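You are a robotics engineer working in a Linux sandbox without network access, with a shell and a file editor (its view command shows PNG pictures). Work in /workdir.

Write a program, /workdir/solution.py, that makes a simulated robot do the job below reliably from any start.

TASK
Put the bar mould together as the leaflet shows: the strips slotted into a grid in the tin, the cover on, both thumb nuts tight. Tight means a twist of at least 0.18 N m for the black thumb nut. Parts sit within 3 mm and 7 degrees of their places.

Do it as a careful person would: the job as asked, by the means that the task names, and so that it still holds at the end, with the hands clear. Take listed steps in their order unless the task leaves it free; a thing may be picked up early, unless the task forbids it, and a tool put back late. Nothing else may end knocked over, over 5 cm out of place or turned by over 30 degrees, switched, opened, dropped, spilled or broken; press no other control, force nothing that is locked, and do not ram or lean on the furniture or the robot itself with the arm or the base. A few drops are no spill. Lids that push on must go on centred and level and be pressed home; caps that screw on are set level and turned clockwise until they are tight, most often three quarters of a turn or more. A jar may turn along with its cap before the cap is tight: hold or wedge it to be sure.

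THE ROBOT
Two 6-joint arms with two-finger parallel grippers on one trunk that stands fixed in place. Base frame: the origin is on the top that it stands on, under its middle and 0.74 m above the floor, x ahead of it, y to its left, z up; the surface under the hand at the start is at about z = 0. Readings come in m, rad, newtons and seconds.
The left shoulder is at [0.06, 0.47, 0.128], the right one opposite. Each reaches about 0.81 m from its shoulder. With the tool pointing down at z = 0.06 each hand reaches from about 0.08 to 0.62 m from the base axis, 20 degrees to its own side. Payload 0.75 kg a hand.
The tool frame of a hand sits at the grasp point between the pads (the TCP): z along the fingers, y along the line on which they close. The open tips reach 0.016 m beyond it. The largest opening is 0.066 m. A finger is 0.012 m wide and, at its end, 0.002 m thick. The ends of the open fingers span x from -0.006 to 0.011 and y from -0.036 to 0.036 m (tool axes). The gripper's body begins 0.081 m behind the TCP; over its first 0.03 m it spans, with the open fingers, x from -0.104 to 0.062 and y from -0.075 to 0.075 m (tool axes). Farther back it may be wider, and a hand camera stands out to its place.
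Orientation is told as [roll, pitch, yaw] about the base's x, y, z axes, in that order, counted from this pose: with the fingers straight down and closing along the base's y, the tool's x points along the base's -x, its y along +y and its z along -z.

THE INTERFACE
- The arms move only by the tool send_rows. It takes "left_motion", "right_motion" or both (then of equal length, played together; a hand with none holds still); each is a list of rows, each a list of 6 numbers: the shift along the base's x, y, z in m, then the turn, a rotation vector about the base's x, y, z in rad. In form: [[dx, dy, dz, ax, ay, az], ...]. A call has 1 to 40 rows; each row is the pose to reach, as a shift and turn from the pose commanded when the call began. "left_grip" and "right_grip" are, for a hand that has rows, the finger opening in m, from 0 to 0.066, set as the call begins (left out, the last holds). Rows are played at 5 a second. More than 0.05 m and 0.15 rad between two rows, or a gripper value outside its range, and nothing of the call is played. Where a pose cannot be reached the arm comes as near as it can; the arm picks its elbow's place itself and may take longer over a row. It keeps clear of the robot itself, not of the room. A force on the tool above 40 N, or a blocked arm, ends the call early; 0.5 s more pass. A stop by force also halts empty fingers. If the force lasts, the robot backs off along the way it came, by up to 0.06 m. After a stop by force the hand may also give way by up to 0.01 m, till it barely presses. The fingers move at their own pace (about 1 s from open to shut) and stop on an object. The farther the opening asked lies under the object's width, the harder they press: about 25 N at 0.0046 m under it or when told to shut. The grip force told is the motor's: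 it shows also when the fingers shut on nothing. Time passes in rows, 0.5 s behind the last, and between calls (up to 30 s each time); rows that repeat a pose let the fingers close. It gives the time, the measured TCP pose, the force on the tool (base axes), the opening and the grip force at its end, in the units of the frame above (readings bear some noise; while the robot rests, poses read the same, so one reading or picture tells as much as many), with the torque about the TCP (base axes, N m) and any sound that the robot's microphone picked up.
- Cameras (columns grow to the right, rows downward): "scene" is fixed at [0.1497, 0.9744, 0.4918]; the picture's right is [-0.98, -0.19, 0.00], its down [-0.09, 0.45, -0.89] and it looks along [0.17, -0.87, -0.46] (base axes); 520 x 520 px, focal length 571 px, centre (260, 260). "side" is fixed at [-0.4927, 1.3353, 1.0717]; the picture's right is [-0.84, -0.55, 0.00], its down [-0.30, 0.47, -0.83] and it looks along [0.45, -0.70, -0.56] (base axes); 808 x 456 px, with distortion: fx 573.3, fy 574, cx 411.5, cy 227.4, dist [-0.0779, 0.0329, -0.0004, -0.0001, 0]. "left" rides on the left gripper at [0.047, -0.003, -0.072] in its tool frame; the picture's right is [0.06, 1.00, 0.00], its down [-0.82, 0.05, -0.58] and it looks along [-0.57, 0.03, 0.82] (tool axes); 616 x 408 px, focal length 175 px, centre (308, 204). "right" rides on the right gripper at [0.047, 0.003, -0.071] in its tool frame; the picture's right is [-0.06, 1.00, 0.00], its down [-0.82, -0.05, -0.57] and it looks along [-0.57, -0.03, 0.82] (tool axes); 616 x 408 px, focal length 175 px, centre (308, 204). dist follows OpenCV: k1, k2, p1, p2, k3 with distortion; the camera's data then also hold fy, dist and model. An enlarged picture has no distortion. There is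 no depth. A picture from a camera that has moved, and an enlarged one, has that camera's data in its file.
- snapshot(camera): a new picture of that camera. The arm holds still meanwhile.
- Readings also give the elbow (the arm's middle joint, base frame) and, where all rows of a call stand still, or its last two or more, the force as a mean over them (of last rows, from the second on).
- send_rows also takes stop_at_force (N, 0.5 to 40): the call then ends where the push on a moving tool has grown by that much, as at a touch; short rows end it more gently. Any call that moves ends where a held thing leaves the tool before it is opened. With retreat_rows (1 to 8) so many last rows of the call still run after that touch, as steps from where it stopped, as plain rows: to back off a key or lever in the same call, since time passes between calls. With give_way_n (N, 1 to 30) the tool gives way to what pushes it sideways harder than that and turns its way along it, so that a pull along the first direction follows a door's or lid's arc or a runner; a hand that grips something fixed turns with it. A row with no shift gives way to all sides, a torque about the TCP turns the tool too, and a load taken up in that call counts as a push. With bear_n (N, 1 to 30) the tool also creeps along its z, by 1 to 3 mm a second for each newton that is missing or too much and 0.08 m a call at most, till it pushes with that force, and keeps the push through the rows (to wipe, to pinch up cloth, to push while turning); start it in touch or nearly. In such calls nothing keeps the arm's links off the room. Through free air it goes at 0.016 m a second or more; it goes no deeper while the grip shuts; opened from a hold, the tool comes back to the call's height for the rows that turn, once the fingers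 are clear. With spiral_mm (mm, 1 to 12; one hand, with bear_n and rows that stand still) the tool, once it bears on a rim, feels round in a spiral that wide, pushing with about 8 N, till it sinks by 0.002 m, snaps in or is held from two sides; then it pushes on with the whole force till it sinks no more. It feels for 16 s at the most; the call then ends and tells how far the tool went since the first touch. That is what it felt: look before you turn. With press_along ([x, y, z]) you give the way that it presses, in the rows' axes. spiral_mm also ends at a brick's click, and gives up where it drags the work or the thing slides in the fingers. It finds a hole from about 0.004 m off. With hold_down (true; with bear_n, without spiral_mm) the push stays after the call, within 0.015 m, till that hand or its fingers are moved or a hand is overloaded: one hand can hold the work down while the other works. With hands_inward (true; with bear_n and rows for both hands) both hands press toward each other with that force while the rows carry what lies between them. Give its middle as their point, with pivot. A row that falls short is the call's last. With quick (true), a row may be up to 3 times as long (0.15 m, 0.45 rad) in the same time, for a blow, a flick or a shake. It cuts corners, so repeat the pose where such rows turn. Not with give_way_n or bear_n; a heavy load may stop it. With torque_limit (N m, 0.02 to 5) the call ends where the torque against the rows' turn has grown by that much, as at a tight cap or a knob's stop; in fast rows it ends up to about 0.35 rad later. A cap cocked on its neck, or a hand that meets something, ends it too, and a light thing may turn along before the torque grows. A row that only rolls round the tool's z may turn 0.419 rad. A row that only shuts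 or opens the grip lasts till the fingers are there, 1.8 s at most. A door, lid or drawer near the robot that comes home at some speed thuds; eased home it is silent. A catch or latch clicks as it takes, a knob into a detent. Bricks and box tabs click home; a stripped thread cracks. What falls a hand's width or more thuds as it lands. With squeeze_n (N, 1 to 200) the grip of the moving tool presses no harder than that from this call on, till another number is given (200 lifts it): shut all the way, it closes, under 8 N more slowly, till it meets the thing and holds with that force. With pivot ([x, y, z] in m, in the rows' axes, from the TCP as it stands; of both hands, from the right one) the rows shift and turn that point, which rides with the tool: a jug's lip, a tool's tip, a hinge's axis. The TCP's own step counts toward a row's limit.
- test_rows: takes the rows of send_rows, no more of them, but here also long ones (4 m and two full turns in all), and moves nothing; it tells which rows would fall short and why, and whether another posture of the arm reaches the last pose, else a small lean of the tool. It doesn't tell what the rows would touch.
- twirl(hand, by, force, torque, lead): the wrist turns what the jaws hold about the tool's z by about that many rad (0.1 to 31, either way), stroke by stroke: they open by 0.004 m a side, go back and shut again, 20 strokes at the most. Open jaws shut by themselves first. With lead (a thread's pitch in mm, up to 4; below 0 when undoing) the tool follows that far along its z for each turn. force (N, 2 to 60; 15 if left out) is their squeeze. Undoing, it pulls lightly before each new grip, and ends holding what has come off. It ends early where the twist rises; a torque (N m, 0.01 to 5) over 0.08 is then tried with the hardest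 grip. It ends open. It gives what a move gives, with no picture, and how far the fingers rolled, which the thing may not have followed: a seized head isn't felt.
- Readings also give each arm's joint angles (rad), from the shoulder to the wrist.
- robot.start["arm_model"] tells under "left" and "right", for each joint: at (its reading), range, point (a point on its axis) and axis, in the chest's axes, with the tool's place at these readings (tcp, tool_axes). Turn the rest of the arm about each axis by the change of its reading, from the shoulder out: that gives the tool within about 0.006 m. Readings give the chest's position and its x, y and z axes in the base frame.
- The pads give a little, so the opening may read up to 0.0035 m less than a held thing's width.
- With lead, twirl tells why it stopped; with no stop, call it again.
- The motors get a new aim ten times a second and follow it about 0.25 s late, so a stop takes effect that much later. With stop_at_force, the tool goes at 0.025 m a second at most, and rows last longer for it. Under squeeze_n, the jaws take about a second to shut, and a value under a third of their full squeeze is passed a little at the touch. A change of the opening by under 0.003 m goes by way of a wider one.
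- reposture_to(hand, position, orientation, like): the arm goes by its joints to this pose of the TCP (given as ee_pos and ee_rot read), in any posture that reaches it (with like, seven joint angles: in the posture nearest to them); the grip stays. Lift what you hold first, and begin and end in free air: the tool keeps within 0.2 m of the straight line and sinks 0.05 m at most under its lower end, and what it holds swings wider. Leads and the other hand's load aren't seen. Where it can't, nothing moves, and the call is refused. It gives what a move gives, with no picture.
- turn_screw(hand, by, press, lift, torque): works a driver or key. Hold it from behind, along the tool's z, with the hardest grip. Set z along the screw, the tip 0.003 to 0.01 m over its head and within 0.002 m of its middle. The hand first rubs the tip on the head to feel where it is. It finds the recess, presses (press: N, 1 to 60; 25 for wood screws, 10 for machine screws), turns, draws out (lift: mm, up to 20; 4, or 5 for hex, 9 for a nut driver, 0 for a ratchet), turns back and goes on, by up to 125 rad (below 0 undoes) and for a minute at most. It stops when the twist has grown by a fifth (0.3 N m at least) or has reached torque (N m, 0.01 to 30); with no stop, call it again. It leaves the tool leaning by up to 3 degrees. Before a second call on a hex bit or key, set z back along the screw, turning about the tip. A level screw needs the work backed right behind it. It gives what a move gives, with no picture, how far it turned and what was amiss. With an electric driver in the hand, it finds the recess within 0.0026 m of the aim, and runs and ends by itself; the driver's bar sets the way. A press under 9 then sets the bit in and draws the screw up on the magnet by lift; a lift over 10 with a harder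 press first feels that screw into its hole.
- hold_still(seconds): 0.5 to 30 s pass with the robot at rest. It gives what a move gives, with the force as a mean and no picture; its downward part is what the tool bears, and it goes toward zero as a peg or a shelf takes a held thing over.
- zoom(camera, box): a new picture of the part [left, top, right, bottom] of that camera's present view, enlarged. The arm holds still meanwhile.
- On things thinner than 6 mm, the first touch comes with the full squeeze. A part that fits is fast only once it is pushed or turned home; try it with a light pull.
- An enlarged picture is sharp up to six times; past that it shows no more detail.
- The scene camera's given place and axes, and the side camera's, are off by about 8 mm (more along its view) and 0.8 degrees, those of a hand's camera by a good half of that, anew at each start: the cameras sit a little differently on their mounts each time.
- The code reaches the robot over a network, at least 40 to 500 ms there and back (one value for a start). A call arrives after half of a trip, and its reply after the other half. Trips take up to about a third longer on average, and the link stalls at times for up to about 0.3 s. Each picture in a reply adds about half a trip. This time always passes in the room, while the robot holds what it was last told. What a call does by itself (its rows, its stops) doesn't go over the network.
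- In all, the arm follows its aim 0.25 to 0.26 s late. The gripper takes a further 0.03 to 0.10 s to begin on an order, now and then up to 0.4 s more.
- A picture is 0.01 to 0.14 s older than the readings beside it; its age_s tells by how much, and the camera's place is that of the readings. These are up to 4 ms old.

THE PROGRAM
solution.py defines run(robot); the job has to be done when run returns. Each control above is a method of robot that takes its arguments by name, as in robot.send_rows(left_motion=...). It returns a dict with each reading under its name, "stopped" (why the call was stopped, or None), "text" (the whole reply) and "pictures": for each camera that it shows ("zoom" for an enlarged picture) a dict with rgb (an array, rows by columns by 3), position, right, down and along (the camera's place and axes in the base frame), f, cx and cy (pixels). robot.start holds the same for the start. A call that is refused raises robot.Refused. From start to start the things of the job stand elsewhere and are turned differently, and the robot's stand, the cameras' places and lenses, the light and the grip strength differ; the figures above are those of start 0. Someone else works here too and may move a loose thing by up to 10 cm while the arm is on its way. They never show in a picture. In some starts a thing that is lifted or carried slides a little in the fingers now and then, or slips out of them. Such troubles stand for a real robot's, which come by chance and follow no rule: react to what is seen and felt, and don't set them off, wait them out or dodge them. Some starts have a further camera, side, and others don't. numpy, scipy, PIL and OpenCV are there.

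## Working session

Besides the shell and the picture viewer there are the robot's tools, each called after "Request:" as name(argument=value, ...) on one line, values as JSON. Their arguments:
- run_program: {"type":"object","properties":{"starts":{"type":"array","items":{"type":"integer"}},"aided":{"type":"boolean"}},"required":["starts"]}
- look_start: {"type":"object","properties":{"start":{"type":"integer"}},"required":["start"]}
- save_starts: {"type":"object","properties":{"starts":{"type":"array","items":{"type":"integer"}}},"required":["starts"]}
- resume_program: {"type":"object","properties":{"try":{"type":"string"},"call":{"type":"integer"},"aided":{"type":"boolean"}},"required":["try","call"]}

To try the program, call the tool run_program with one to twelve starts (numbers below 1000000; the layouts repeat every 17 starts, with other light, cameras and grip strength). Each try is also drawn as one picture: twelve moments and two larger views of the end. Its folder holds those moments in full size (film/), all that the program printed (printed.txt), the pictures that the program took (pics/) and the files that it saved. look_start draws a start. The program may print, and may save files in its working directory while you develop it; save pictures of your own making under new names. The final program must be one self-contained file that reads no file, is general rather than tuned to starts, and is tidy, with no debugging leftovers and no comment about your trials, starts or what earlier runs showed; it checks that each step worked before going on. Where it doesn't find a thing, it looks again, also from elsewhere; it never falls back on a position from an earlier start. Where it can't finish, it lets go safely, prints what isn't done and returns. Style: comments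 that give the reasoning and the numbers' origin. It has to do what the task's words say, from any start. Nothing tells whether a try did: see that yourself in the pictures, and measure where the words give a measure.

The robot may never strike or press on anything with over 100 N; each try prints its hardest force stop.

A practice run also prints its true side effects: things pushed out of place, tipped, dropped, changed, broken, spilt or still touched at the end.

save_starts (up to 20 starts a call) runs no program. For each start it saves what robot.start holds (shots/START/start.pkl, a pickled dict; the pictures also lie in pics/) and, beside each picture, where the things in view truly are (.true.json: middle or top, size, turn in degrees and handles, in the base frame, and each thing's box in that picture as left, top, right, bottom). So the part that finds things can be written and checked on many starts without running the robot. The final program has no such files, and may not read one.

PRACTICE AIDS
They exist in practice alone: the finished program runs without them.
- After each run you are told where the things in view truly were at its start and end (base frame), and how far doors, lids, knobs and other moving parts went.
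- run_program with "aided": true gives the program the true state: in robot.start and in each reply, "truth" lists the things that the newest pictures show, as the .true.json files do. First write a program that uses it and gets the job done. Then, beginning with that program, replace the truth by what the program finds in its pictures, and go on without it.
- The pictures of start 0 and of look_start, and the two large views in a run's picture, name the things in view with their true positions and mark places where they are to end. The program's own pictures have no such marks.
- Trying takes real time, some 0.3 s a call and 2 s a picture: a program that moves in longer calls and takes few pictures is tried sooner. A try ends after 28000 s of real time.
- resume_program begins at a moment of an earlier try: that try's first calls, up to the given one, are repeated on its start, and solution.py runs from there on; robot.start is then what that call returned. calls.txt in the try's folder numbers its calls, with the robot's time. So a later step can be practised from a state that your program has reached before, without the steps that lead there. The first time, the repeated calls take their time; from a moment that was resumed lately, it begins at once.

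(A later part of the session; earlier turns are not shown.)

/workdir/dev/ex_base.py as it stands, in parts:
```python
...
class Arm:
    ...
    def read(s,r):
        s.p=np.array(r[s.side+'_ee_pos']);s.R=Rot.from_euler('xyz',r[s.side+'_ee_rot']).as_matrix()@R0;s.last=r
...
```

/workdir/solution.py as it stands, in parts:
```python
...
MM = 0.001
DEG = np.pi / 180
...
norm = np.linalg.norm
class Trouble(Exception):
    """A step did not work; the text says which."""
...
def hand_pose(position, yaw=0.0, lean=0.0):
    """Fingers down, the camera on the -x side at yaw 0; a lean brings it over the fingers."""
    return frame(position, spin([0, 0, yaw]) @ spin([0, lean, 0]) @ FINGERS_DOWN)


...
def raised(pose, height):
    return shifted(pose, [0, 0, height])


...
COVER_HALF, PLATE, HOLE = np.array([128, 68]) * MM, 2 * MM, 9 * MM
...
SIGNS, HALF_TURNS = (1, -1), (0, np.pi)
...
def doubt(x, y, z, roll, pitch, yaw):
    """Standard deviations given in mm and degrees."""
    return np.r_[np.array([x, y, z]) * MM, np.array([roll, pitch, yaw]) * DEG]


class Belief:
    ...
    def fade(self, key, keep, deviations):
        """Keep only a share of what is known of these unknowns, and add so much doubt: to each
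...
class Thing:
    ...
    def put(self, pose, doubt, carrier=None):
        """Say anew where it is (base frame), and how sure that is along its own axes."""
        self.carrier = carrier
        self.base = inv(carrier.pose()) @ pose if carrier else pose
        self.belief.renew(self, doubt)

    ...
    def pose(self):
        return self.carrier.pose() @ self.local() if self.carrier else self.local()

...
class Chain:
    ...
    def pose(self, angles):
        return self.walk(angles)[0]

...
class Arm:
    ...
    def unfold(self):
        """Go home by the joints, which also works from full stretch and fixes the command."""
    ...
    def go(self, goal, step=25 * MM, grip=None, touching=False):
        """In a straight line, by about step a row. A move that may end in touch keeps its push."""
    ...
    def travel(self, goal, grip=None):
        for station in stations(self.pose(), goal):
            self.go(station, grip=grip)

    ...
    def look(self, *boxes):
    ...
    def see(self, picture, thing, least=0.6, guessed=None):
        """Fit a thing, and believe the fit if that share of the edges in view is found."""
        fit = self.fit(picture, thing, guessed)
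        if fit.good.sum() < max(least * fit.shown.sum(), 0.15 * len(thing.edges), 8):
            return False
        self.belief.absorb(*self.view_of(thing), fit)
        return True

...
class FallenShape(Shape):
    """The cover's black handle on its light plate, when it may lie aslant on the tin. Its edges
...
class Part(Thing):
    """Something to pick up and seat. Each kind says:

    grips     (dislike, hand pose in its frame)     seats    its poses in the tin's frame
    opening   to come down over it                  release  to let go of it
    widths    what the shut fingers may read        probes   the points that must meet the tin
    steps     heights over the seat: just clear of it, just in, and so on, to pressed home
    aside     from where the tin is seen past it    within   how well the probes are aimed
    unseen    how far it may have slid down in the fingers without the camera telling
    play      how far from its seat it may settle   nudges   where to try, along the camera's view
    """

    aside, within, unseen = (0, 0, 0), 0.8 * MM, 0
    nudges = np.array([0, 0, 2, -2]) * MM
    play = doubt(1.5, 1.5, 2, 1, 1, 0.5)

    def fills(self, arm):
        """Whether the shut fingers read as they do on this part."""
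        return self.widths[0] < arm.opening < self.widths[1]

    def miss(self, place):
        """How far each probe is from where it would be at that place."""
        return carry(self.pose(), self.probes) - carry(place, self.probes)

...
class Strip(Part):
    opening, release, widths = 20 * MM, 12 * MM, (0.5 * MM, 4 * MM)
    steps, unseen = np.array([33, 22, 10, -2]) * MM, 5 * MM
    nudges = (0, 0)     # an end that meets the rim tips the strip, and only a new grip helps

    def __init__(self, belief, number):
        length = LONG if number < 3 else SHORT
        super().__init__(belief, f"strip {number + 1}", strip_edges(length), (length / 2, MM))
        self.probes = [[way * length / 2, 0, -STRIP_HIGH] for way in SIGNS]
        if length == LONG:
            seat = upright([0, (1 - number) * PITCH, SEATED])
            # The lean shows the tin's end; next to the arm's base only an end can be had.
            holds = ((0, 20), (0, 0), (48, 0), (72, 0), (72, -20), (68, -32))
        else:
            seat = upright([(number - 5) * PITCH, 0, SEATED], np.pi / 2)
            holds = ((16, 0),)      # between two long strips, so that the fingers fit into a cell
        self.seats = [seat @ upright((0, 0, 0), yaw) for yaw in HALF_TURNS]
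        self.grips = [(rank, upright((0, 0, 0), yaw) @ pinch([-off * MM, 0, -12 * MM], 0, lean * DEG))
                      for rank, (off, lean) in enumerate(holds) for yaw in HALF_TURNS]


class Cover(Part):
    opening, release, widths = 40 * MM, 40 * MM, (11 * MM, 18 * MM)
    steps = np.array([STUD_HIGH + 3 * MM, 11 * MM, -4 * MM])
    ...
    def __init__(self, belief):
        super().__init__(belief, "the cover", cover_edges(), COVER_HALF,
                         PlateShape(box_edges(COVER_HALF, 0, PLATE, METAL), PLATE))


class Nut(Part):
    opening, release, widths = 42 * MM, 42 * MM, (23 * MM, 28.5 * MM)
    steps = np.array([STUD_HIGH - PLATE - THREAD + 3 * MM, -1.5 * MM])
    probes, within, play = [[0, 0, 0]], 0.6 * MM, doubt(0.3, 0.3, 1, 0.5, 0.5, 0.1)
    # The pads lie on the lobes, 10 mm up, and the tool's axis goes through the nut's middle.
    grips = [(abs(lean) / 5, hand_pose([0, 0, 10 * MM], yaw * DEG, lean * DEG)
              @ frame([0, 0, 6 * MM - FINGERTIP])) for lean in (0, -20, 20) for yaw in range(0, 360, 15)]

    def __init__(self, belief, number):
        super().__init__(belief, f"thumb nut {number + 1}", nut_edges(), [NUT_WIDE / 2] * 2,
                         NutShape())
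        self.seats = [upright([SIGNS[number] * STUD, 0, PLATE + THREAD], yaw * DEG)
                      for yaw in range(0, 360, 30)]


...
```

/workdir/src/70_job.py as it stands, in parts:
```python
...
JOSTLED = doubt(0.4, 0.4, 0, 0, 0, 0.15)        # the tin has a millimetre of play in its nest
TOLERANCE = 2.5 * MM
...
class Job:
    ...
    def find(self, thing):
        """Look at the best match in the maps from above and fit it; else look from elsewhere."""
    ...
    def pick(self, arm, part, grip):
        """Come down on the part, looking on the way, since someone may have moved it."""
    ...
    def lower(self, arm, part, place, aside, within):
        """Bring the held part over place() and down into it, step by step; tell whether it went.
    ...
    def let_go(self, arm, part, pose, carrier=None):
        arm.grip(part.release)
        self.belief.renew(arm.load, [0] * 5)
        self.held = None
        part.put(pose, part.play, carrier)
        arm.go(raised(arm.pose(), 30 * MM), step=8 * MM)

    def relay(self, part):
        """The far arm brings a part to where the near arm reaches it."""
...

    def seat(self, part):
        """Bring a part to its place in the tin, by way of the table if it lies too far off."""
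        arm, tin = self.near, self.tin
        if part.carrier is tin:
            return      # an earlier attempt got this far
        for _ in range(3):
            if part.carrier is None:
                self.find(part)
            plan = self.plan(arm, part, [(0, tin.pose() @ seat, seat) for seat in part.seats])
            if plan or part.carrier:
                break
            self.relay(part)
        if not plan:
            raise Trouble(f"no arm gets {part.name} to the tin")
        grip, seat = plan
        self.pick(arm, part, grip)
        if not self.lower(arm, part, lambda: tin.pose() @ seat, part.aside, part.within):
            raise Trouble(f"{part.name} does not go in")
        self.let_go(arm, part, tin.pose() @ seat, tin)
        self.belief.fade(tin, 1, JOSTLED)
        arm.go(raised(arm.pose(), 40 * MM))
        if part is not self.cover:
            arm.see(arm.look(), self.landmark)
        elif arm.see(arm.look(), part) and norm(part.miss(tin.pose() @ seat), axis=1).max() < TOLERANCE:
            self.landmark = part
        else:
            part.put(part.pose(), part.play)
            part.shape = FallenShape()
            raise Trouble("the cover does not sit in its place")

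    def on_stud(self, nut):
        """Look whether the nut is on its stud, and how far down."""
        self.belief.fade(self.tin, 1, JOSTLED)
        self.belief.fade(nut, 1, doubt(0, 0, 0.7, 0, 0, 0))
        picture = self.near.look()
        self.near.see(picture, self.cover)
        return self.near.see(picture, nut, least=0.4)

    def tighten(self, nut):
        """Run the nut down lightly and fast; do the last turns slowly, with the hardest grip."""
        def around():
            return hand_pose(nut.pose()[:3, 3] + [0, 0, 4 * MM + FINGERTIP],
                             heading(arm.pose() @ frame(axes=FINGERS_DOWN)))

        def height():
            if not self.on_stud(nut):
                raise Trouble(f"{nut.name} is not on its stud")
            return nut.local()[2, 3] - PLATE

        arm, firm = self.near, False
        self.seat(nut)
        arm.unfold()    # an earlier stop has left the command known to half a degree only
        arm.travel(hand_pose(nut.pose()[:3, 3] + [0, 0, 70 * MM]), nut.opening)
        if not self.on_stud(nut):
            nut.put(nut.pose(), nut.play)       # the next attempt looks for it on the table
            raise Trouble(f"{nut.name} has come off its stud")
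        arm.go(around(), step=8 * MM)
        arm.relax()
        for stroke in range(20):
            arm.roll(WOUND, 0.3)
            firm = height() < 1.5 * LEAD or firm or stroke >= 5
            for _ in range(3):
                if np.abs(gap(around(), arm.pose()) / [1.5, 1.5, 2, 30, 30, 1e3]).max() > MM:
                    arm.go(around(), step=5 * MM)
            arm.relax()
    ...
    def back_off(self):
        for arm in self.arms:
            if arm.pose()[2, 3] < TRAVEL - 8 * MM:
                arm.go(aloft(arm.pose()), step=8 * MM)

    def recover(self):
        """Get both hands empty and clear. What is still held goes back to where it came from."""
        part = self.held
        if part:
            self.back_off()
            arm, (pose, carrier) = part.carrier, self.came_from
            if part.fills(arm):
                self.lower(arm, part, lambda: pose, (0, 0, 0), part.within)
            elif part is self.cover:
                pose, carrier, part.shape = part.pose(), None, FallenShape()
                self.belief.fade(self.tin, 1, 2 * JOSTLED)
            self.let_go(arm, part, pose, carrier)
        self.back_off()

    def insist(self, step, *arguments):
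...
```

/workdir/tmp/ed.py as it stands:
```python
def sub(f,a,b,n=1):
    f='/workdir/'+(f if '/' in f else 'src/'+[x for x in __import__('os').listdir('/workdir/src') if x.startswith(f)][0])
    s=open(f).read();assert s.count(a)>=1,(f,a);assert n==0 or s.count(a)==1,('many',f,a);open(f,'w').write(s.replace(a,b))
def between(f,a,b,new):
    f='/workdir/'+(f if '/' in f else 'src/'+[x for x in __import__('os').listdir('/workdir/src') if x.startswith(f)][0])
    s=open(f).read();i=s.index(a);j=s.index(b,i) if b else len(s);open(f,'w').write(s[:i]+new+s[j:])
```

View /workdir/tmp/o.png

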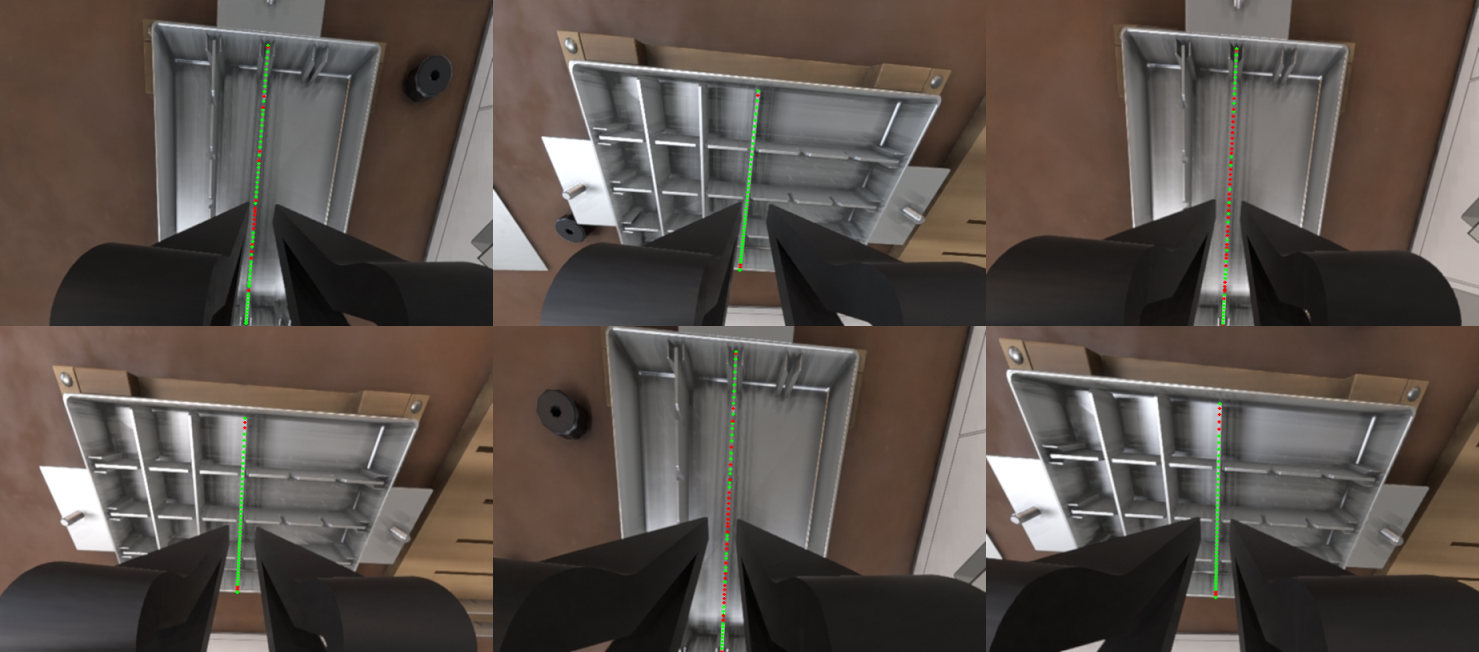

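```bash
cd /workdir; cat > tmp/e.py <<'E'
exec(open('/workdir/tmp/ed.py').read())
between('70','    def seat(','    def tighten','''    def bring(self, part):
        """Bring a part to its place in the tin, by way of the table if it lies too far off."""
        arm, tin = self.near, self.tin
        for _ in range(3):
            if part.carrier is None:
                self.find(part)
            plan = self.plan(arm, part, [(0, tin.pose() @ seat, seat) for seat in part.seats])
            if plan or part.carrier:
                break
            self.relay(part)
        if not plan:
            raise Trouble(f"no arm gets {part.name} to the tin")
        grip, seat = plan
        self.pick(arm, part, grip)
        if not self.lower(arm, part, lambda: tin.pose() @ seat, part.aside, part.within):
            raise Trouble(f"{part.name} does not go in")
        self.let_go(arm, part, tin.pose() @ seat, tin)
        arm.go(raised(arm.pose(), 40 * MM))

    def sits(self, part):
        """Look whether a part is in its place. The seated cover stands in for the tin it hides."""
        arm = self.near
        self.belief.fade(self.tin, 1, JOSTLED)
        picture = arm.look()
        if part is not self.cover:
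            arm.see(picture, self.landmark)
            return arm.see(picture, part, part.shows)
        seat = self.tin.pose() @ part.base
        if arm.see(picture, part) and norm(part.miss(seat), axis=1).max() < TOLERANCE:
            self.landmark = part
        return self.landmark is part

    def seat(self, part):
        """Put a part in its place, unless that is done, and look from up to three sides."""
        arm = self.near
        if part.carrier is not self.tin:
            self.bring(part)
            if self.sits(part):
                return
        for yaw in (0, np.sign(arm.shoulder[1]) * 90 * DEG):
            arm.travel(hand_pose(part.pose()[:3, 3] + [0, 0, 70 * MM], yaw), part.opening)
            if self.sits(part):
                return
        part.lose()
        raise Trouble(f"{part.name} does not sit in its place")

''')
sub('70','''        seat = self.tin.pose() @ part.base
        if arm.see(picture, part) and norm(part.miss(seat), axis=1).max() < TOLERANCE:
''','''        if arm.see(picture, part, part.shows) and \\
                norm(part.miss(self.tin.pose() @ part.base), axis=1).max() < TOLERANCE:
''')
sub('70','''            if not self.on_stud(nut):
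                raise Trouble(f"{nut.name} is not on its stud")
''','''            self.belief.fade(nut, 1, doubt(0, 0, 0.7, 0, 0, 0))     # a stroke sinks it by 0.9 mm
            if not self.sits(nut):
                raise Trouble(f"{nut.name} is not on its stud")
''')
between('70','        self.seat(nut)\n','        arm.go(around(), step=8','''        arm.unfold()    # an earlier stop has left the command known to half a degree only
        self.seat(nut)
''')
between('70','''            arm, (pose, carrier) = part.carrier, self.came_from''','''        self.back_off()

    def insist''','''            arm, (pose, carrier) = part.carrier, self.came_from
            slipped = not part.fills(arm)
            if not slipped:
                self.lower(arm, part, lambda: pose, (0, 0, 0), part.within)
            self.let_go(arm, part, part.pose() if slipped and carrier is None else pose, carrier)
            if slipped:
                self.belief.fade(self.tin, 1, 2 * JOSTLED)
                part.lose()
''')
sub('65','''    def miss(self, place):''','''    def lose(self):
        """It may lie anywhere near here now, and has to be searched for."""
        self.put(self.pose(), self.play)

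    def miss(self, place):''')
sub('65','''                      for rank, (off, lean) in enumerate(holds) for yaw in HALF_TURNS]
''','''                      for rank, (off, lean) in enumerate(holds) for yaw in HALF_TURNS]

    def lose(self):
        """Only a strip that still stands in its slot can be had, so it is looked for there."""
''')
sub('65','''METAL), PLATE))
''','''METAL), PLATE))

    def lose(self):
        super().lose()
        self.shape = FallenShape()
''')
sub('65','''    play      how far from its seat it may settle   nudges   where to try, along the camera's view
''','''    play      how far from its seat it may settle   nudges   where to try, along the camera's view
    shows     the share of its edges that is found at the least when it is in its seat
''')
sub('65',"aside, within, unseen = (0, 0, 0), 0.8 * MM, 0","aside, within, unseen, shows = (0, 0, 0), 0.8 * MM, 0, 0.6")
sub('65','''    nudges = (0, 0)     # an end''','''    shows = 0.2         # metal on metal; where there is no strip, a tenth is found
    nudges = (0, 0)     # an end''')
sub('65',"probes, within, play = [[0, 0, 0]], 0.6 * MM, doubt(0.3, 0.3, 1, 0.5, 0.5, 0.1)","probes, within, shows = [[0, 0, 0]], 0.6 * MM, 0.4\n    play = doubt(0.3, 0.3, 1, 0.5, 0.5, 0.1)")
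E
python3 tmp/e.py; ./build.sh wrap; python3 -m pyflakes solution.py 2>&1 | head; sed -n '/def recover/,/def insist/p' src/70_job.py
```

```text
1631 lines
python3.13: No module named pyflakes
    def recover(self):
        """Get both hands empty and clear. What is still held goes back to where it came from."""
        part = self.held
        if part:
            self.back_off()
            arm, (pose, carrier) = part.carrier, self.came_from
            slipped = not part.fills(arm)
            if not slipped:
                self.lower(arm, part, lambda: pose, (0, 0, 0), part.within)
            self.let_go(arm, part, part.pose() if slipped and carrier is None else pose, carrier)
            if slipped:
                self.belief.fade(self.tin, 1, 2 * JOSTLED)
                part.lose()
        self.back_off()

    def insist(self, step, *arguments):
```

Request:
run_program(starts=[501,502,503,504,505,506,507,508,509,510,511,512])

```text
start 501: the program ran to its end; ended at 970 s after 551 calls; force stops 0; side effects: none; picture: runs/033_start501/film.png
truly, at the start (base frame, m): long slotted strip middle [0.241, 0.45, 0.019], turned -90.0 degrees; long slotted strip middle [0.277, 0.45, 0.019], turned -90.0 degrees; long slotted strip middle [0.313, 0.45, 0.019], turned -90.0 degrees; short slotted strip middle [0.349, 0.45, 0.019], turned -90.0 degrees; short slotted strip middle [0.385, 0.45, 0.019], turned -90.0 degrees; short slotted strip middle [0.421, 0.45, 0.019], turned -90.0 degrees; short slotted strip middle [0.457, 0.45, 0.019], turned -90.0 degrees; short slotted strip middle [0.493, 0.45, 0.019], turned -90.0 degrees; bar mould cover middle [0.253, -0.098, 0.016], turned -139.0 degrees; black thumb nut middle [0.241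, 0.21, 0.008], turned 69.0 degrees; black thumb nut middle [0.481, 0.179, 0.008], turned -52.0 degrees; silver stripper bar middle [0.452, -0.545, 0.016], turned -90.0 degrees; thin guide pillar middle [0.437, -0.32, 0.054], turned -90.0 degrees; dark punch middle [0.367, -0.32, 0.032], turned -90.0 degrees; blue punch plate middle [0.512, -0.545, 0.017], turned -90.0 degrees; round die middle [0.247, -0.47, 0.014], turned -90.0 degrees
truly, at the end (base frame, m): long slotted strip middle [0.335, 0.185, 0.025], turned -90.0 degrees; long slotted strip middle [0.367, 0.185, 0.025], turned -90.0 degrees; long slotted strip middle [0.4, 0.184, 0.025], turned -90.0 degrees; short slotted strip middle [0.367, 0.12, 0.025], turned 0.0 degrees; short slotted strip middle [0.367, 0.153, 0.025], turned -1.0 degrees; short slotted strip middle [0.367, 0.184, 0.025], turned 179.0 degrees; short slotted strip middle [0.367, 0.217, 0.025], turned 180.0 degrees; short slotted strip middle [0.367, 0.248, 0.025], turned 180.0 degrees; bar mould cover middle [0.367, 0.186, 0.058], turned -90.0 degrees; black thumb nut middle [0.367, 0.071, 0.052], turned 101.0 degrees; black thumb nut middle [0.368, 0.299, 0.052], turned 87.0 degrees; dark punch middle [0.367, -0.32, 0.032], turned -90.0 degrees; round die middle [0.247, -0.415, 0.014], turned -90.0 degrees; round die middle [0.247, -0.47, 0.014], turned -90.0 degrees; brass stop pin middle [0.302, -0.32, 0.019], turned -90.0 degrees; thin guide pillar middle [0.437, -0.32, 0.054], turned -90.0 degrees
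strip 1 is in its place
strip 2 is in its place
strip 3 is in its place
strip 4 is in its place
strip 5 is in its place
strip 6 is in its place
strip 7 is in its place
strip 8 is in its place
the cover is in its place
thumb nut 1 is in its place
thumb nut 2 is in its place
thumb nut 1 is tight
thumb nut 2 is tight
calls 552 real 940

start 502: the program ran to its end; ended at 937 s after 582 calls; force stops 0; side effects: none; picture: runs/033_start502/film.png
truly, at the start (base frame, m): long slotted strip middle [0.241, 0.4, 0.019], turned -90.0 degrees; long slotted strip middle [0.277, 0.4, 0.019], turned -90.0 degrees; long slotted strip middle [0.313, 0.4, 0.019], turned -90.0 degrees; short slotted strip middle [0.349, 0.4, 0.019], turned -90.0 degrees; short slotted strip middle [0.385, 0.4, 0.019], turned -90.0 degrees; short slotted strip middle [0.421, 0.4, 0.019], turned -90.0 degrees; short slotted strip middle [0.457, 0.4, 0.019], turned -90.0 degrees; short slotted strip middle [0.493, 0.4, 0.019], turned -90.0 degrees; bar mould cover middle [0.248, -0.127, 0.016], turned 163.0 degrees; black thumb nut middle [0.471, 0.087, 0.008], turned -81.0 degrees; black thumb nut middle [0.241, 0.103, 0.008], turned -29.0 degrees; thin guide pillar middle [0.437, -0.37, 0.054], turned -90.0 degrees; dark punch middle [0.367, -0.37, 0.032], turned -90.0 degrees; thick guide pillar middle [0.437, -0.31, 0.054], turned -90.0 degrees; brass stop pin middle [0.302, -0.37, 0.019], turned -90.0 degrees; dark punch middle [0.367, -0.31, 0.032], turned -90.0 degrees
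truly, at the end (base frame, m): long slotted strip middle [0.335, 0.135, 0.025], turned -90.0 degrees; long slotted strip middle [0.368, 0.135, 0.025], turned -90.0 degrees; long slotted strip middle [0.4, 0.135, 0.025], turned -90.0 degrees; short slotted strip middle [0.368, 0.07, 0.025], turned 0.0 degrees; short slotted strip middle [0.367, 0.104, 0.025], turned 0.0 degrees; short slotted strip middle [0.367, 0.135, 0.025], turned 0.0 degrees; short slotted strip middle [0.367, 0.167, 0.025], turned 0.0 degrees; short slotted strip middle [0.367, 0.199, 0.025], turned 0.0 degrees; bar mould cover middle [0.366, 0.136, 0.058], turned 90.0 degrees; black thumb nut middle [0.367, 0.021, 0.052], turned -76.0 degrees; black thumb nut middle [0.368, 0.249, 0.052], turned -8.0 degrees; dark punch middle [0.367, -0.37, 0.032], turned -90.0 degrees; brass stop pin middle [0.302, -0.37, 0.019], turned -90.0 degrees; thin guide pillar middle [0.437, -0.37, 0.054], turned -90.0 degrees; dark punch middle [0.367, -0.31, 0.032], turned -90.0 degrees; round die middle [0.247, -0.465, 0.014], turned -90.0 degrees
strip 1 is in its place
strip 2 is in its place
strip 3 is in its place
strip 4 is in its place
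strip 5 is in its place
strip 6 is in its place
strip 7 is in its place
strip 8 is in its place
the cover is in its place
thumb nut 1 is in its place
thumb nut 2 is in its place
thumb nut 1 is tight
thumb nut 2 is tight
calls 583 real 933

start 503: the program ran to its end; ended at 965 s after 568 calls; force stops 0; side effects: none; picture: runs/033_start503/film.png
truly, at the start (base frame, m): long slotted strip middle [0.191, 0.5, 0.019], turned -90.0 degrees; long slotted strip middle [0.227, 0.5, 0.019], turned -90.0 degrees; long slotted strip middle [0.263, 0.5, 0.019], turned -90.0 degrees; short slotted strip middle [0.299, 0.5, 0.019], turned -90.0 degrees; short slotted strip middle [0.335, 0.5, 0.019], turned -90.0 degrees; short slotted strip middle [0.371, 0.5, 0.019], turned -90.0 degrees; short slotted strip middle [0.407, 0.5, 0.019], turned -90.0 degrees; short slotted strip middle [0.443, 0.5, 0.019], turned -90.0 degrees; bar mould cover middle [0.279, -0.049, 0.016], turned -164.0 degrees; black thumb nut middle [0.191, 0.214, 0.008], turned -52.0 degrees; black thumb nut middle [0.435, 0.169, 0.008], turned -164.0 degrees; silver stripper bar middle [0.402, -0.495, 0.016], turned -90.0 degrees; blue punch plate middle [0.462, -0.495, 0.017], turned -90.0 degrees; leaflet middle [0.596, -0.495, 0.133], turned -90.0 degrees; thin guide pillar middle [0.387, -0.27, 0.054], turned -90.0 degrees; dark punch middle [0.317, -0.27, 0.032], turned -90.0 degrees
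truly, at the end (base frame, m): long slotted strip middle [0.285, 0.235, 0.025], turned -90.0 degrees; long slotted strip middle [0.317, 0.235, 0.025], turned 90.0 degrees; long slotted strip middle [0.349, 0.234, 0.025], turned 90.0 degrees; short slotted strip middle [0.316, 0.17, 0.025], turned 180.0 degrees; short slotted strip middle [0.317, 0.203, 0.025], turned 179.0 degrees; short slotted strip middle [0.317, 0.234, 0.025], turned 180.0 degrees; short slotted strip middle [0.318, 0.266, 0.025], turned 179.0 degrees; short slotted strip middle [0.317, 0.299, 0.025], turned 180.0 degrees; bar mould cover middle [0.317, 0.236, 0.058], turned 90.0 degrees; black thumb nut middle [0.316, 0.121, 0.052], turned -74.0 degrees; black thumb nut middle [0.318, 0.349, 0.052], turned -23.0 degrees; dark punch middle [0.317, -0.27, 0.032], turned -90.0 degrees; round die middle [0.197, -0.42, 0.014], turned -90.0 degrees; thin guide pillar middle [0.387, -0.27, 0.054], turned -90.0 degrees; silver stripper bar middle [0.402, -0.495, 0.016], turned -90.0 degrees; round die middle [0.197, -0.365, 0.014], turned -90.0 degrees
strip 1 is in its place
strip 2 is in its place
strip 3 is in its place
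strip 4 is in its place
strip 5 is in its place
strip 6 is in its place
strip 7 is in its place
strip 8 is in its place
the cover is in its place
thumb nut 1 is in its place
thumb nut 2 is in its place
thumb nut 1 is tight
thumb nut 2 is tight
calls 569 real 951

start 504: the program ran to its end; ended at 944 s after 584 calls; force stops 0; side effects: none; picture: runs/033_start504/film.png
truly, at the start (base frame, m): long slotted strip middle [0.241, 0.5, 0.019], turned -90.0 degrees; long slotted strip middle [0.277, 0.5, 0.019], turned -90.0 degrees; long slotted strip middle [0.313, 0.5, 0.019], turned -90.0 degrees; short slotted strip middle [0.349, 0.5, 0.019], turned -90.0 degrees; short slotted strip middle [0.385, 0.5, 0.019], turned -90.0 degrees; short slotted strip middle [0.421, 0.5, 0.019], turned -90.0 degrees; short slotted strip middle [0.457, 0.5, 0.019], turned -90.0 degrees; short slotted strip middle [0.493, 0.5, 0.019], turned -90.0 degrees; bar mould cover middle [0.363, -0.041, 0.016], turned 16.0 degrees; black thumb nut middle [0.204, 0.416, 0.008], turned 160.0 degrees; black thumb nut middle [0.168, 0.329, 0.008], turned -59.0 degrees; silver stripper bar middle [0.452, -0.495, 0.016], turned -90.0 degrees; blue punch plate middle [0.512, -0.495, 0.017], turned -90.0 degrees; round die middle [0.247, -0.42, 0.014], turned -90.0 degrees; thin guide pillar middle [0.437, -0.27, 0.054], turned -90.0 degrees; dark punch middle [0.367, -0.27, 0.032], turned -90.0 degrees
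truly, at the end (base frame, m): long slotted strip middle [0.334, 0.236, 0.025], turned 90.0 degrees; long slotted strip middle [0.366, 0.236, 0.025], turned 90.0 degrees; long slotted strip middle [0.398, 0.235, 0.025], turned -90.0 degrees; short slotted strip middle [0.365, 0.171, 0.025], turned 179.0 degrees; short slotted strip middle [0.366, 0.204, 0.025], turned 0.0 degrees; short slotted strip middle [0.366, 0.235, 0.025], turned -1.0 degrees; short slotted strip middle [0.367, 0.267, 0.025], turned 0.0 degrees; short slotted strip middle [0.367, 0.3, 0.025], turned -1.0 degrees; bar mould cover middle [0.366, 0.237, 0.058], turned -90.0 degrees; black thumb nut middle [0.366, 0.122, 0.052], turned 145.0 degrees; black thumb nut middle [0.367, 0.35, 0.052], turned -63.0 degrees; round die middle [0.247, -0.42, 0.014], turned -90.0 degrees; round die middle [0.247, -0.365, 0.014], turned -90.0 degrees; dark punch middle [0.367, -0.27, 0.032], turned -90.0 degrees; brass stop pin middle [0.302, -0.27, 0.019], turned -90.0 degrees; thin guide pillar middle [0.437, -0.27, 0.054], turned -90.0 degrees
strip 1 is in its place
strip 2 is in its place
strip 3 is in its place
strip 4 is in its place
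strip 5 is in its place
strip 6 is in its place
strip 7 is in its place
strip 8 is in its place
the cover is in its place
thumb nut 1 is in its place
thumb nut 2 is in its place
thumb nut 1 is tight
thumb nut 2 is tight
calls 585 real 934

start 505: the program ran to its end; ended at 1062 s after 627 calls; force stops 0; side effects: none; picture: runs/033_start505/film.png
truly, at the start (base frame, m): long slotted strip middle [0.241, 0.4, 0.019], turned -90.0 degrees; long slotted strip middle [0.277, 0.4, 0.019], turned -90.0 degrees; long slotted strip middle [0.313, 0.4, 0.019], turned -90.0 degrees; short slotted strip middle [0.349, 0.4, 0.019], turned -90.0 degrees; short slotted strip middle [0.385, 0.4, 0.019], turned -90.0 degrees; short slotted strip middle [0.421, 0.4, 0.019], turned -90.0 degrees; short slotted strip middle [0.457, 0.4, 0.019], turned -90.0 degrees; short slotted strip middle [0.493, 0.4, 0.019], turned -90.0 degrees; bar mould cover middle [0.227, -0.112, 0.016], turned 166.0 degrees; black thumb nut middle [0.177, 0.087, 0.008], turned -34.0 degrees; black thumb nut middle [0.483, 0.074, 0.008], turned -150.0 degrees; thin guide pillar middle [0.437, -0.37, 0.054], turned -90.0 degrees; dark punch middle [0.367, -0.37, 0.032], turned -90.0 degrees; thick guide pillar middle [0.437, -0.31, 0.054], turned -90.0 degrees; brass stop pin middle [0.302, -0.37, 0.019], turned -90.0 degrees; dark punch middle [0.367, -0.31, 0.032], turned -90.0 degrees
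truly, at the end (base frame, m): long slotted strip middle [0.336, 0.134, 0.025], turned -90.0 degrees; long slotted strip middle [0.368, 0.134, 0.025], turned -90.0 degrees; long slotted strip middle [0.4, 0.134, 0.025], turned -90.0 degrees; short slotted strip middle [0.368, 0.07, 0.025], turned 0.0 degrees; short slotted strip middle [0.368, 0.101, 0.025], turned 0.0 degrees; short slotted strip middle [0.368, 0.134, 0.025], turned 0.0 degrees; short slotted strip middle [0.368, 0.165, 0.025], turned 0.0 degrees; short slotted strip middle [0.368, 0.198, 0.025], turned 0.0 degrees; bar mould cover middle [0.368, 0.135, 0.058], turned 90.0 degrees; black thumb nut middle [0.368, 0.248, 0.052], turned -46.0 degrees; black thumb nut middle [0.368, 0.02, 0.052], turned 134.0 degrees; dark punch middle [0.367, -0.37, 0.032], turned -90.0 degrees; brass stop pin middle [0.302, -0.37, 0.019], turned -90.0 degrees; round die middle [0.247, -0.465, 0.014], turned -90.0 degrees; dark punch middle [0.367, -0.31, 0.032], turned -90.0 degrees; thin guide pillar middle [0.437, -0.37, 0.054], turned -90.0 degrees
strip 1 is in its place
strip 2 is in its place
strip 3 is in its place
strip 4 is in its place
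strip 5 is in its place
strip 6 is in its place
strip 7 is in its place
strip 8 is in its place
the cover is in its place
thumb nut 1 is in its place
thumb nut 2 is in its place
thumb nut 1 is tight
thumb nut 2 is tight
calls 628 real 1022

start 506: the program ran to its end; ended at 1063 s after 563 calls; force stops 0; side effects: none; picture: runs/033_start506/film.png
truly, at the start (base frame, m): long slotted strip middle [0.241, 0.4, 0.019], turned -90.0 degrees; long slotted strip middle [0.277, 0.4, 0.019], turned -90.0 degrees; long slotted strip middle [0.313, 0.4, 0.019], turned -90.0 degrees; short slotted strip middle [0.349, 0.4, 0.019], turned -90.0 degrees; short slotted strip middle [0.385, 0.4, 0.019], turned -90.0 degrees; short slotted strip middle [0.421, 0.4, 0.019], turned -90.0 degrees; short slotted strip middle [0.457, 0.4, 0.019], turned -90.0 degrees; short slotted strip middle [0.493, 0.4, 0.019], turned -90.0 degrees; bar mould cover middle [0.439, -0.163, 0.016], turned 6.0 degrees; black thumb nut middle [0.342, -0.039, 0.008], turned 98.0 degrees; black thumb nut middle [0.155, 0.289, 0.008], turned -148.0 degrees; thin guide pillar middle [0.437, -0.37, 0.054], turned -90.0 degrees; dark punch middle [0.367, -0.37, 0.032], turned -90.0 degrees; thick guide pillar middle [0.437, -0.31, 0.054], turned -90.0 degrees; brass stop pin middle [0.302, -0.37, 0.019], turned -90.0 degrees; dark punch middle [0.367, -0.31, 0.032], turned -90.0 degrees
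truly, at the end (base frame, m): long slotted strip middle [0.336, 0.134, 0.025], turned -90.0 degrees; long slotted strip middle [0.367, 0.134, 0.025], turned -90.0 degrees; long slotted strip middle [0.399, 0.134, 0.025], turned -91.0 degrees; short slotted strip middle [0.367, 0.07, 0.025], turned 0.0 degrees; short slotted strip middle [0.367, 0.102, 0.025], turned 0.0 degrees; short slotted strip middle [0.367, 0.134, 0.025], turned 0.0 degrees; short slotted strip middle [0.368, 0.167, 0.025], turned 0.0 degrees; short slotted strip middle [0.368, 0.198, 0.025], turned 0.0 degrees; bar mould cover middle [0.368, 0.136, 0.058], turned 89.0 degrees; black thumb nut middle [0.368, 0.249, 0.052], turned 52.0 degrees; black thumb nut middle [0.367, 0.021, 0.052], turned -111.0 degrees; dark punch middle [0.367, -0.37, 0.032], turned -90.0 degrees; brass stop pin middle [0.302, -0.37, 0.019], turned -90.0 degrees; round die middle [0.247, -0.465, 0.014], turned -90.0 degrees; thin guide pillar middle [0.437, -0.37, 0.054], turned -90.0 degrees; dark punch middle [0.367, -0.31, 0.032], turned -90.0 degrees
strip 1 is in its place
strip 2 is in its place
strip 3 is in its place
strip 4 is in its place
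strip 5 is in its place
strip 6 is in its place
strip 7 is in its place
strip 8 is in its place
the cover is in its place
thumb nut 1 is in its place
thumb nut 2 is in its place
thumb nut 1 is tight
thumb nut 2 is tight
calls 564 real 980

start 507: the program ran to its end; ended at 1197 s after 559 calls; force stops 0; side effects: none; picture: runs/033_start507/film.png
truly, at the start (base frame, m): long slotted strip middle [0.191, 0.4, 0.019], turned -90.0 degrees; long slotted strip middle [0.227, 0.4, 0.019], turned -90.0 degrees; long slotted strip middle [0.263, 0.4, 0.019], turned -90.0 degrees; short slotted strip middle [0.299, 0.4, 0.019], turned -90.0 degrees; short slotted strip middle [0.335, 0.4, 0.019], turned -90.0 degrees; short slotted strip middle [0.371, 0.4, 0.019], turned -90.0 degrees; short slotted strip middle [0.407, 0.4, 0.019], turned -90.0 degrees; short slotted strip middle [0.443, 0.4, 0.019], turned -90.0 degrees; bar mould cover middle [0.232, -0.081, 0.016], turned -179.0 degrees; black thumb nut middle [0.282, -0.195, 0.008], turned -56.0 degrees; black thumb nut middle [0.103, 0.153, 0.008], turned 23.0 degrees; thin guide pillar middle [0.387, -0.37, 0.054], turned -90.0 degrees; dark punch middle [0.317, -0.37, 0.032], turned -90.0 degrees; thick guide pillar middle [0.387, -0.31, 0.054], turned -90.0 degrees; silver stripper bar middle [0.402, -0.595, 0.016], turned -90.0 degrees; blue punch plate middle [0.462, -0.595, 0.017], turned -90.0 degrees
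truly, at the end (base frame, m): long slotted strip middle [0.285, 0.134, 0.025], turned 90.0 degrees; long slotted strip middle [0.317, 0.134, 0.025], turned -90.0 degrees; long slotted strip middle [0.35, 0.134, 0.025], turned -90.0 degrees; short slotted strip middle [0.317, 0.07, 0.025], turned 0.0 degrees; short slotted strip middle [0.318, 0.102, 0.025], turned 0.0 degrees; short slotted strip middle [0.318, 0.134, 0.025], turned 0.0 degrees; short slotted strip middle [0.318, 0.166, 0.025], turned 0.0 degrees; short slotted strip middle [0.318, 0.198, 0.025], turned 0.0 degrees; bar mould cover middle [0.318, 0.134, 0.058], turned 90.0 degrees; black thumb nut middle [0.317, 0.021, 0.052], turned 10.0 degrees; black thumb nut middle [0.318, 0.249, 0.052], turned 54.0 degrees; dark punch middle [0.317, -0.37, 0.032], turned -90.0 degrees; thin guide pillar middle [0.387, -0.37, 0.054], turned -90.0 degrees; dark punch middle [0.317, -0.31, 0.032], turned -90.0 degrees; brass stop pin middle [0.252, -0.37, 0.019], turned -90.0 degrees; thick guide pillar middle [0.387, -0.31, 0.054], turned -90.0 degrees
strip 1 is in its place
strip 2 is in its place
strip 3 is in its place
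strip 4 is in its place
strip 5 is in its place
strip 6 is in its place
strip 7 is in its place
strip 8 is in its place
the cover is in its place
thumb nut 1 is in its place
Trouble: thumb nut 2 is not where it was
thumb nut 2 is in its place
thumb nut 1 is tight
thumb nut 2 is tight
calls 560 real 1056

start 508: the program ran to its end; ended at 948 s after 572 calls; force stops 0; side effects: none; picture: runs/033_start508/film.png
truly, at the start (base frame, m): long slotted strip middle [0.241, 0.4, 0.019], turned -90.0 degrees; long slotted strip middle [0.277, 0.4, 0.019], turned -90.0 degrees; long slotted strip middle [0.313, 0.4, 0.019], turned -90.0 degrees; short slotted strip middle [0.349, 0.4, 0.019], turned -90.0 degrees; short slotted strip middle [0.385, 0.4, 0.019], turned -90.0 degrees; short slotted strip middle [0.421, 0.4, 0.019], turned -90.0 degrees; short slotted strip middle [0.457, 0.4, 0.019], turned -90.0 degrees; short slotted strip middle [0.493, 0.4, 0.019], turned -90.0 degrees; bar mould cover middle [0.346, -0.134, 0.016], turned 161.0 degrees; black thumb nut middle [0.199, 0.044, 0.008], turned -2.0 degrees; black thumb nut middle [0.142, 0.242, 0.008], turned 25.0 degrees; thin guide pillar middle [0.437, -0.37, 0.054], turned -90.0 degrees; dark punch middle [0.367, -0.37, 0.032], turned -90.0 degrees; thick guide pillar middle [0.437, -0.31, 0.054], turned -90.0 degrees; brass stop pin middle [0.302, -0.37, 0.019], turned -90.0 degrees; dark punch middle [0.367, -0.31, 0.032], turned -90.0 degrees
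truly, at the end (base frame, m): long slotted strip middle [0.336, 0.134, 0.025], turned -90.0 degrees; long slotted strip middle [0.368, 0.134, 0.025], turned -90.0 degrees; long slotted strip middle [0.4, 0.134, 0.025], turned -90.0 degrees; short slotted strip middle [0.368, 0.07, 0.025], turned 0.0 degrees; short slotted strip middle [0.368, 0.102, 0.025], turned 0.0 degrees; short slotted strip middle [0.368, 0.134, 0.025], turned 0.0 degrees; short slotted strip middle [0.368, 0.166, 0.025], turned 0.0 degrees; short slotted strip middle [0.368, 0.198, 0.025], turned 0.0 degrees; bar mould cover middle [0.367, 0.135, 0.058], turned 90.0 degrees; black thumb nut middle [0.368, 0.249, 0.052], turned 16.0 degrees; black thumb nut middle [0.367, 0.021, 0.052], turned 97.0 degrees; dark punch middle [0.367, -0.37, 0.032], turned -90.0 degrees; brass stop pin middle [0.302, -0.37, 0.019], turned -90.0 degrees; thin guide pillar middle [0.437, -0.37, 0.054], turned -90.0 degrees; dark punch middle [0.367, -0.31, 0.032], turned -90.0 degrees; round die middle [0.247, -0.465, 0.014], turned -90.0 degrees
strip 1 is in its place
strip 2 is in its place
strip 3 is in its place
strip 4 is in its place
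strip 5 is in its place
strip 6 is in its place
strip 7 is in its place
strip 8 is in its place
Trouble: the cover is not where it was
the cover is in its place
thumb nut 1 is in its place
thumb nut 2 is in its place
thumb nut 1 is tight
thumb nut 2 is tight
calls 573 real 936

start 509: the program ran to its end; ended at 999 s after 596 calls; force stops 0; side effects: none; picture: runs/033_start509/film.png
truly, at the start (base frame, m): long slotted strip middle [0.241, 0.4, 0.019], turned -90.0 degrees; long slotted strip middle [0.277, 0.4, 0.019], turned -90.0 degrees; long slotted strip middle [0.313, 0.4, 0.019], turned -90.0 degrees; short slotted strip middle [0.349, 0.4, 0.019], turned -90.0 degrees; short slotted strip middle [0.385, 0.4, 0.019], turned -90.0 degrees; short slotted strip middle [0.421, 0.4, 0.019], turned -90.0 degrees; short slotted strip middle [0.457, 0.4, 0.019], turned -90.0 degrees; short slotted strip middle [0.493, 0.4, 0.019], turned -90.0 degrees; bar mould cover middle [0.389, -0.147, 0.016], turned 2.0 degrees; black thumb nut middle [0.231, -0.019, 0.008], turned 92.0 degrees; black thumb nut middle [0.217, 0.198, 0.008], turned 89.0 degrees; thin guide pillar middle [0.437, -0.37, 0.054], turned -90.0 degrees; dark punch middle [0.367, -0.37, 0.032], turned -90.0 degrees; thick guide pillar middle [0.437, -0.31, 0.054], turned -90.0 degrees; brass stop pin middle [0.302, -0.37, 0.019], turned -90.0 degrees; dark punch middle [0.367, -0.31, 0.032], turned -90.0 degrees
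truly, at the end (base frame, m): long slotted strip middle [0.336, 0.134, 0.025], turned -90.0 degrees; long slotted strip middle [0.368, 0.134, 0.025], turned -90.0 degrees; long slotted strip middle [0.4, 0.134, 0.025], turned -90.0 degrees; short slotted strip middle [0.368, 0.07, 0.025], turned 0.0 degrees; short slotted strip middle [0.368, 0.101, 0.025], turned 0.0 degrees; short slotted strip middle [0.368, 0.134, 0.025], turned 0.0 degrees; short slotted strip middle [0.368, 0.165, 0.025], turned 0.0 degrees; short slotted strip middle [0.368, 0.198, 0.025], turned 0.0 degrees; bar mould cover middle [0.368, 0.133, 0.058], turned -90.0 degrees; black thumb nut middle [0.368, 0.248, 0.052], turned 118.0 degrees; black thumb nut middle [0.368, 0.02, 0.052], turned 98.0 degrees; dark punch middle [0.367, -0.37, 0.032], turned -90.0 degrees; brass stop pin middle [0.302, -0.37, 0.019], turned -90.0 degrees; round die middle [0.247, -0.465, 0.014], turned -90.0 degrees; dark punch middle [0.367, -0.31, 0.032], turned -90.0 degrees; thin guide pillar middle [0.437, -0.37, 0.054], turned -90.0 degrees
strip 1 is in its place
strip 2 is in its place
strip 3 is in its place
strip 4 is in its place
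strip 5 is in its place
strip 6 is in its place
strip 7 is in its place
strip 8 is in its place
the cover is in its place
thumb nut 1 is in its place
thumb nut 2 is in its place
thumb nut 1 is tight
thumb nut 2 is tight
calls 597 real 990

start 510: the program ran to its end; ended at 941 s after 566 calls; force stops 0; side effects: none; picture: runs/033_start510/film.png
truly, at the start (base frame, m): long slotted strip middle [0.241, 0.45, 0.019], turned -90.0 degrees; long slotted strip middle [0.277, 0.45, 0.019], turned -90.0 degrees; long slotted strip middle [0.313, 0.45, 0.019], turned -90.0 degrees; short slotted strip middle [0.349, 0.45, 0.019], turned -90.0 degrees; short slotted strip middle [0.385, 0.45, 0.019], turned -90.0 degrees; short slotted strip middle [0.421, 0.45, 0.019], turned -90.0 degrees; short slotted strip middle [0.457, 0.45, 0.019], turned -90.0 degrees; short slotted strip middle [0.493, 0.45, 0.019], turned -90.0 degrees; bar mould cover middle [0.232, -0.113, 0.016], turned 164.0 degrees; black thumb nut middle [0.21, 0.03, 0.008], turned 109.0 degrees; black thumb nut middle [0.487, 0.105, 0.008], turned 39.0 degrees; silver stripper bar middle [0.452, -0.545, 0.016], turned -90.0 degrees; thin guide pillar middle [0.437, -0.32, 0.054], turned -90.0 degrees; dark punch middle [0.367, -0.32, 0.032], turned -90.0 degrees; blue punch plate middle [0.512, -0.545, 0.017], turned -90.0 degrees; round die middle [0.247, -0.47, 0.014], turned -90.0 degrees
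truly, at the end (base frame, m): long slotted strip middle [0.336, 0.185, 0.025], turned -90.0 degrees; long slotted strip middle [0.368, 0.185, 0.025], turned -90.0 degrees; long slotted strip middle [0.4, 0.185, 0.025], turned -90.0 degrees; short slotted strip middle [0.368, 0.12, 0.025], turned 0.0 degrees; short slotted strip middle [0.368, 0.153, 0.025], turned 0.0 degrees; short slotted strip middle [0.368, 0.184, 0.025], turned 0.0 degrees; short slotted strip middle [0.368, 0.217, 0.025], turned 0.0 degrees; short slotted strip middle [0.368, 0.249, 0.025], turned 0.0 degrees; bar mould cover middle [0.368, 0.186, 0.058], turned 90.0 degrees; black thumb nut middle [0.368, 0.299, 0.052], turned 127.0 degrees; black thumb nut middle [0.368, 0.071, 0.052], turned -44.0 degrees; dark punch middle [0.367, -0.32, 0.032], turned -90.0 degrees; round die middle [0.247, -0.415, 0.014], turned -90.0 degrees; round die middle [0.247, -0.47, 0.014], turned -90.0 degrees; brass stop pin middle [0.302, -0.32, 0.019], turned -90.0 degrees; thin guide pillar middle [0.437, -0.32, 0.054], turned -90.0 degrees
strip 1 is in its place
strip 2 is in its place
strip 3 is in its place
strip 4 is in its place
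strip 5 is in its place
strip 6 is in its place
strip 7 is in its place
strip 8 is in its place
the cover is in its place
thumb nut 1 is in its place
thumb nut 2 is in its place
thumb nut 1 is tight
thumb nut 2 is tight
calls 567 real 933

start 511: the program ran to its end; ended at 1018 s after 552 calls; force stops 0; side effects: none; picture: runs/033_start511/film.png
truly, at the start (base frame, m): long slotted strip middle [0.241, 0.45, 0.019], turned -90.0 degrees; long slotted strip middle [0.277, 0.45, 0.019], turned -90.0 degrees; long slotted strip middle [0.313, 0.45, 0.019], turned -90.0 degrees; short slotted strip middle [0.349, 0.45, 0.019], turned -90.0 degrees; short slotted strip middle [0.385, 0.45, 0.019], turned -90.0 degrees; short slotted strip middle [0.421, 0.45, 0.019], turned -90.0 degrees; short slotted strip middle [0.457, 0.45, 0.019], turned -90.0 degrees; short slotted strip middle [0.493, 0.45, 0.019], turned -90.0 degrees; bar mould cover middle [0.37, -0.118, 0.016], turned 173.0 degrees; black thumb nut middle [0.161, 0.216, 0.008], turned -145.0 degrees; black thumb nut middle [0.496, 0.137, 0.008], turned 48.0 degrees; silver stripper bar middle [0.452, -0.545, 0.016], turned -90.0 degrees; thin guide pillar middle [0.437, -0.32, 0.054], turned -90.0 degrees; dark punch middle [0.367, -0.32, 0.032], turned -90.0 degrees; blue punch plate middle [0.512, -0.545, 0.017], turned -90.0 degrees; round die middle [0.247, -0.47, 0.014], turned -90.0 degrees
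truly, at the end (base frame, m): long slotted strip middle [0.336, 0.185, 0.025], turned -90.0 degrees; long slotted strip middle [0.368, 0.185, 0.025], turned -90.0 degrees; long slotted strip middle [0.4, 0.185, 0.025], turned -90.0 degrees; short slotted strip middle [0.367, 0.121, 0.025], turned 0.0 degrees; short slotted strip middle [0.367, 0.153, 0.025], turned 0.0 degrees; short slotted strip middle [0.368, 0.185, 0.025], turned 0.0 degrees; short slotted strip middle [0.368, 0.216, 0.025], turned 0.0 degrees; short slotted strip middle [0.368, 0.248, 0.025], turned 0.0 degrees; bar mould cover middle [0.368, 0.185, 0.058], turned -90.0 degrees; black thumb nut middle [0.367, 0.071, 0.052], turned -78.0 degrees; black thumb nut middle [0.368, 0.299, 0.052], turned 156.0 degrees; dark punch middle [0.367, -0.32, 0.032], turned -90.0 degrees; round die middle [0.247, -0.415, 0.014], turned -90.0 degrees; round die middle [0.247, -0.47, 0.014], turned -90.0 degrees; brass stop pin middle [0.302, -0.32, 0.019], turned -90.0 degrees; thin guide pillar middle [0.437, -0.32, 0.054], turned -90.0 degrees
strip 1 is in its place
strip 2 is in its place
strip 3 is in its place
strip 4 is in its place
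strip 5 is in its place
strip 6 is in its place
strip 7 is in its place
strip 8 is in its place
the cover is in its place
thumb nut 1 is in its place
thumb nut 2 is in its place
thumb nut 1 is tight
thumb nut 2 is tight
calls 553 real 970

start 512: the program ran to its end; ended at 971 s after 592 calls; force stops 0; side effects: none; picture: runs/033_start512/film.png
truly, at the start (base frame, m): long slotted strip middle [0.241, 0.4, 0.019], turned -90.0 degrees; long slotted strip middle [0.277, 0.4, 0.019], turned -90.0 degrees; long slotted strip middle [0.313, 0.4, 0.019], turned -90.0 degrees; short slotted strip middle [0.349, 0.4, 0.019], turned -90.0 degrees; short slotted strip middle [0.385, 0.4, 0.019], turned -90.0 degrees; short slotted strip middle [0.421, 0.4, 0.019], turned -90.0 degrees; short slotted strip middle [0.457, 0.4, 0.019], turned -90.0 degrees; short slotted strip middle [0.493, 0.4, 0.019], turned -90.0 degrees; bar mould cover middle [0.308, -0.135, 0.016], turned -1.0 degrees; black thumb nut middle [0.251, 0.202, 0.008], turned -87.0 degrees; black thumb nut middle [0.191, 0.079, 0.008], turned 57.0 degrees; thin guide pillar middle [0.437, -0.37, 0.054], turned -90.0 degrees; dark punch middle [0.367, -0.37, 0.032], turned -90.0 degrees; thick guide pillar middle [0.437, -0.31, 0.054], turned -90.0 degrees; brass stop pin middle [0.302, -0.37, 0.019], turned -90.0 degrees; dark punch middle [0.367, -0.31, 0.032], turned -90.0 degrees
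truly, at the end (base frame, m): long slotted strip middle [0.335, 0.135, 0.025], turned -90.0 degrees; long slotted strip middle [0.367, 0.135, 0.025], turned -90.0 degrees; long slotted strip middle [0.399, 0.135, 0.025], turned -90.0 degrees; short slotted strip middle [0.367, 0.071, 0.025], turned -1.0 degrees; short slotted strip middle [0.367, 0.102, 0.025], turned 0.0 degrees; short slotted strip middle [0.367, 0.135, 0.025], turned 0.0 degrees; short slotted strip middle [0.367, 0.167, 0.025], turned 0.0 degrees; short slotted strip middle [0.368, 0.199, 0.025], turned 0.0 degrees; bar mould cover middle [0.367, 0.135, 0.058], turned -90.0 degrees; black thumb nut middle [0.367, 0.021, 0.052], turned -38.0 degrees; black thumb nut middle [0.368, 0.249, 0.052], turned 79.0 degrees; dark punch middle [0.367, -0.37, 0.032], turned -90.0 degrees; brass stop pin middle [0.302, -0.37, 0.019], turned -90.0 degrees; round die middle [0.247, -0.465, 0.014], turned -90.0 degrees; dark punch middle [0.367, -0.31, 0.032], turned -90.0 degrees; thin guide pillar middle [0.437, -0.37, 0.054], turned -90.0 degrees
strip 1 is in its place
strip 2 is in its place
strip 3 is in its place
strip 4 is in its place
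strip 5 is in its place
strip 6 is in its place
strip 7 is in its place
strip 8 is in its place
the cover is in its place
thumb nut 1 is in its place
thumb nut 2 is in its place
thumb nut 1 is tight
thumb nut 2 is tight
calls 593 real 977
```

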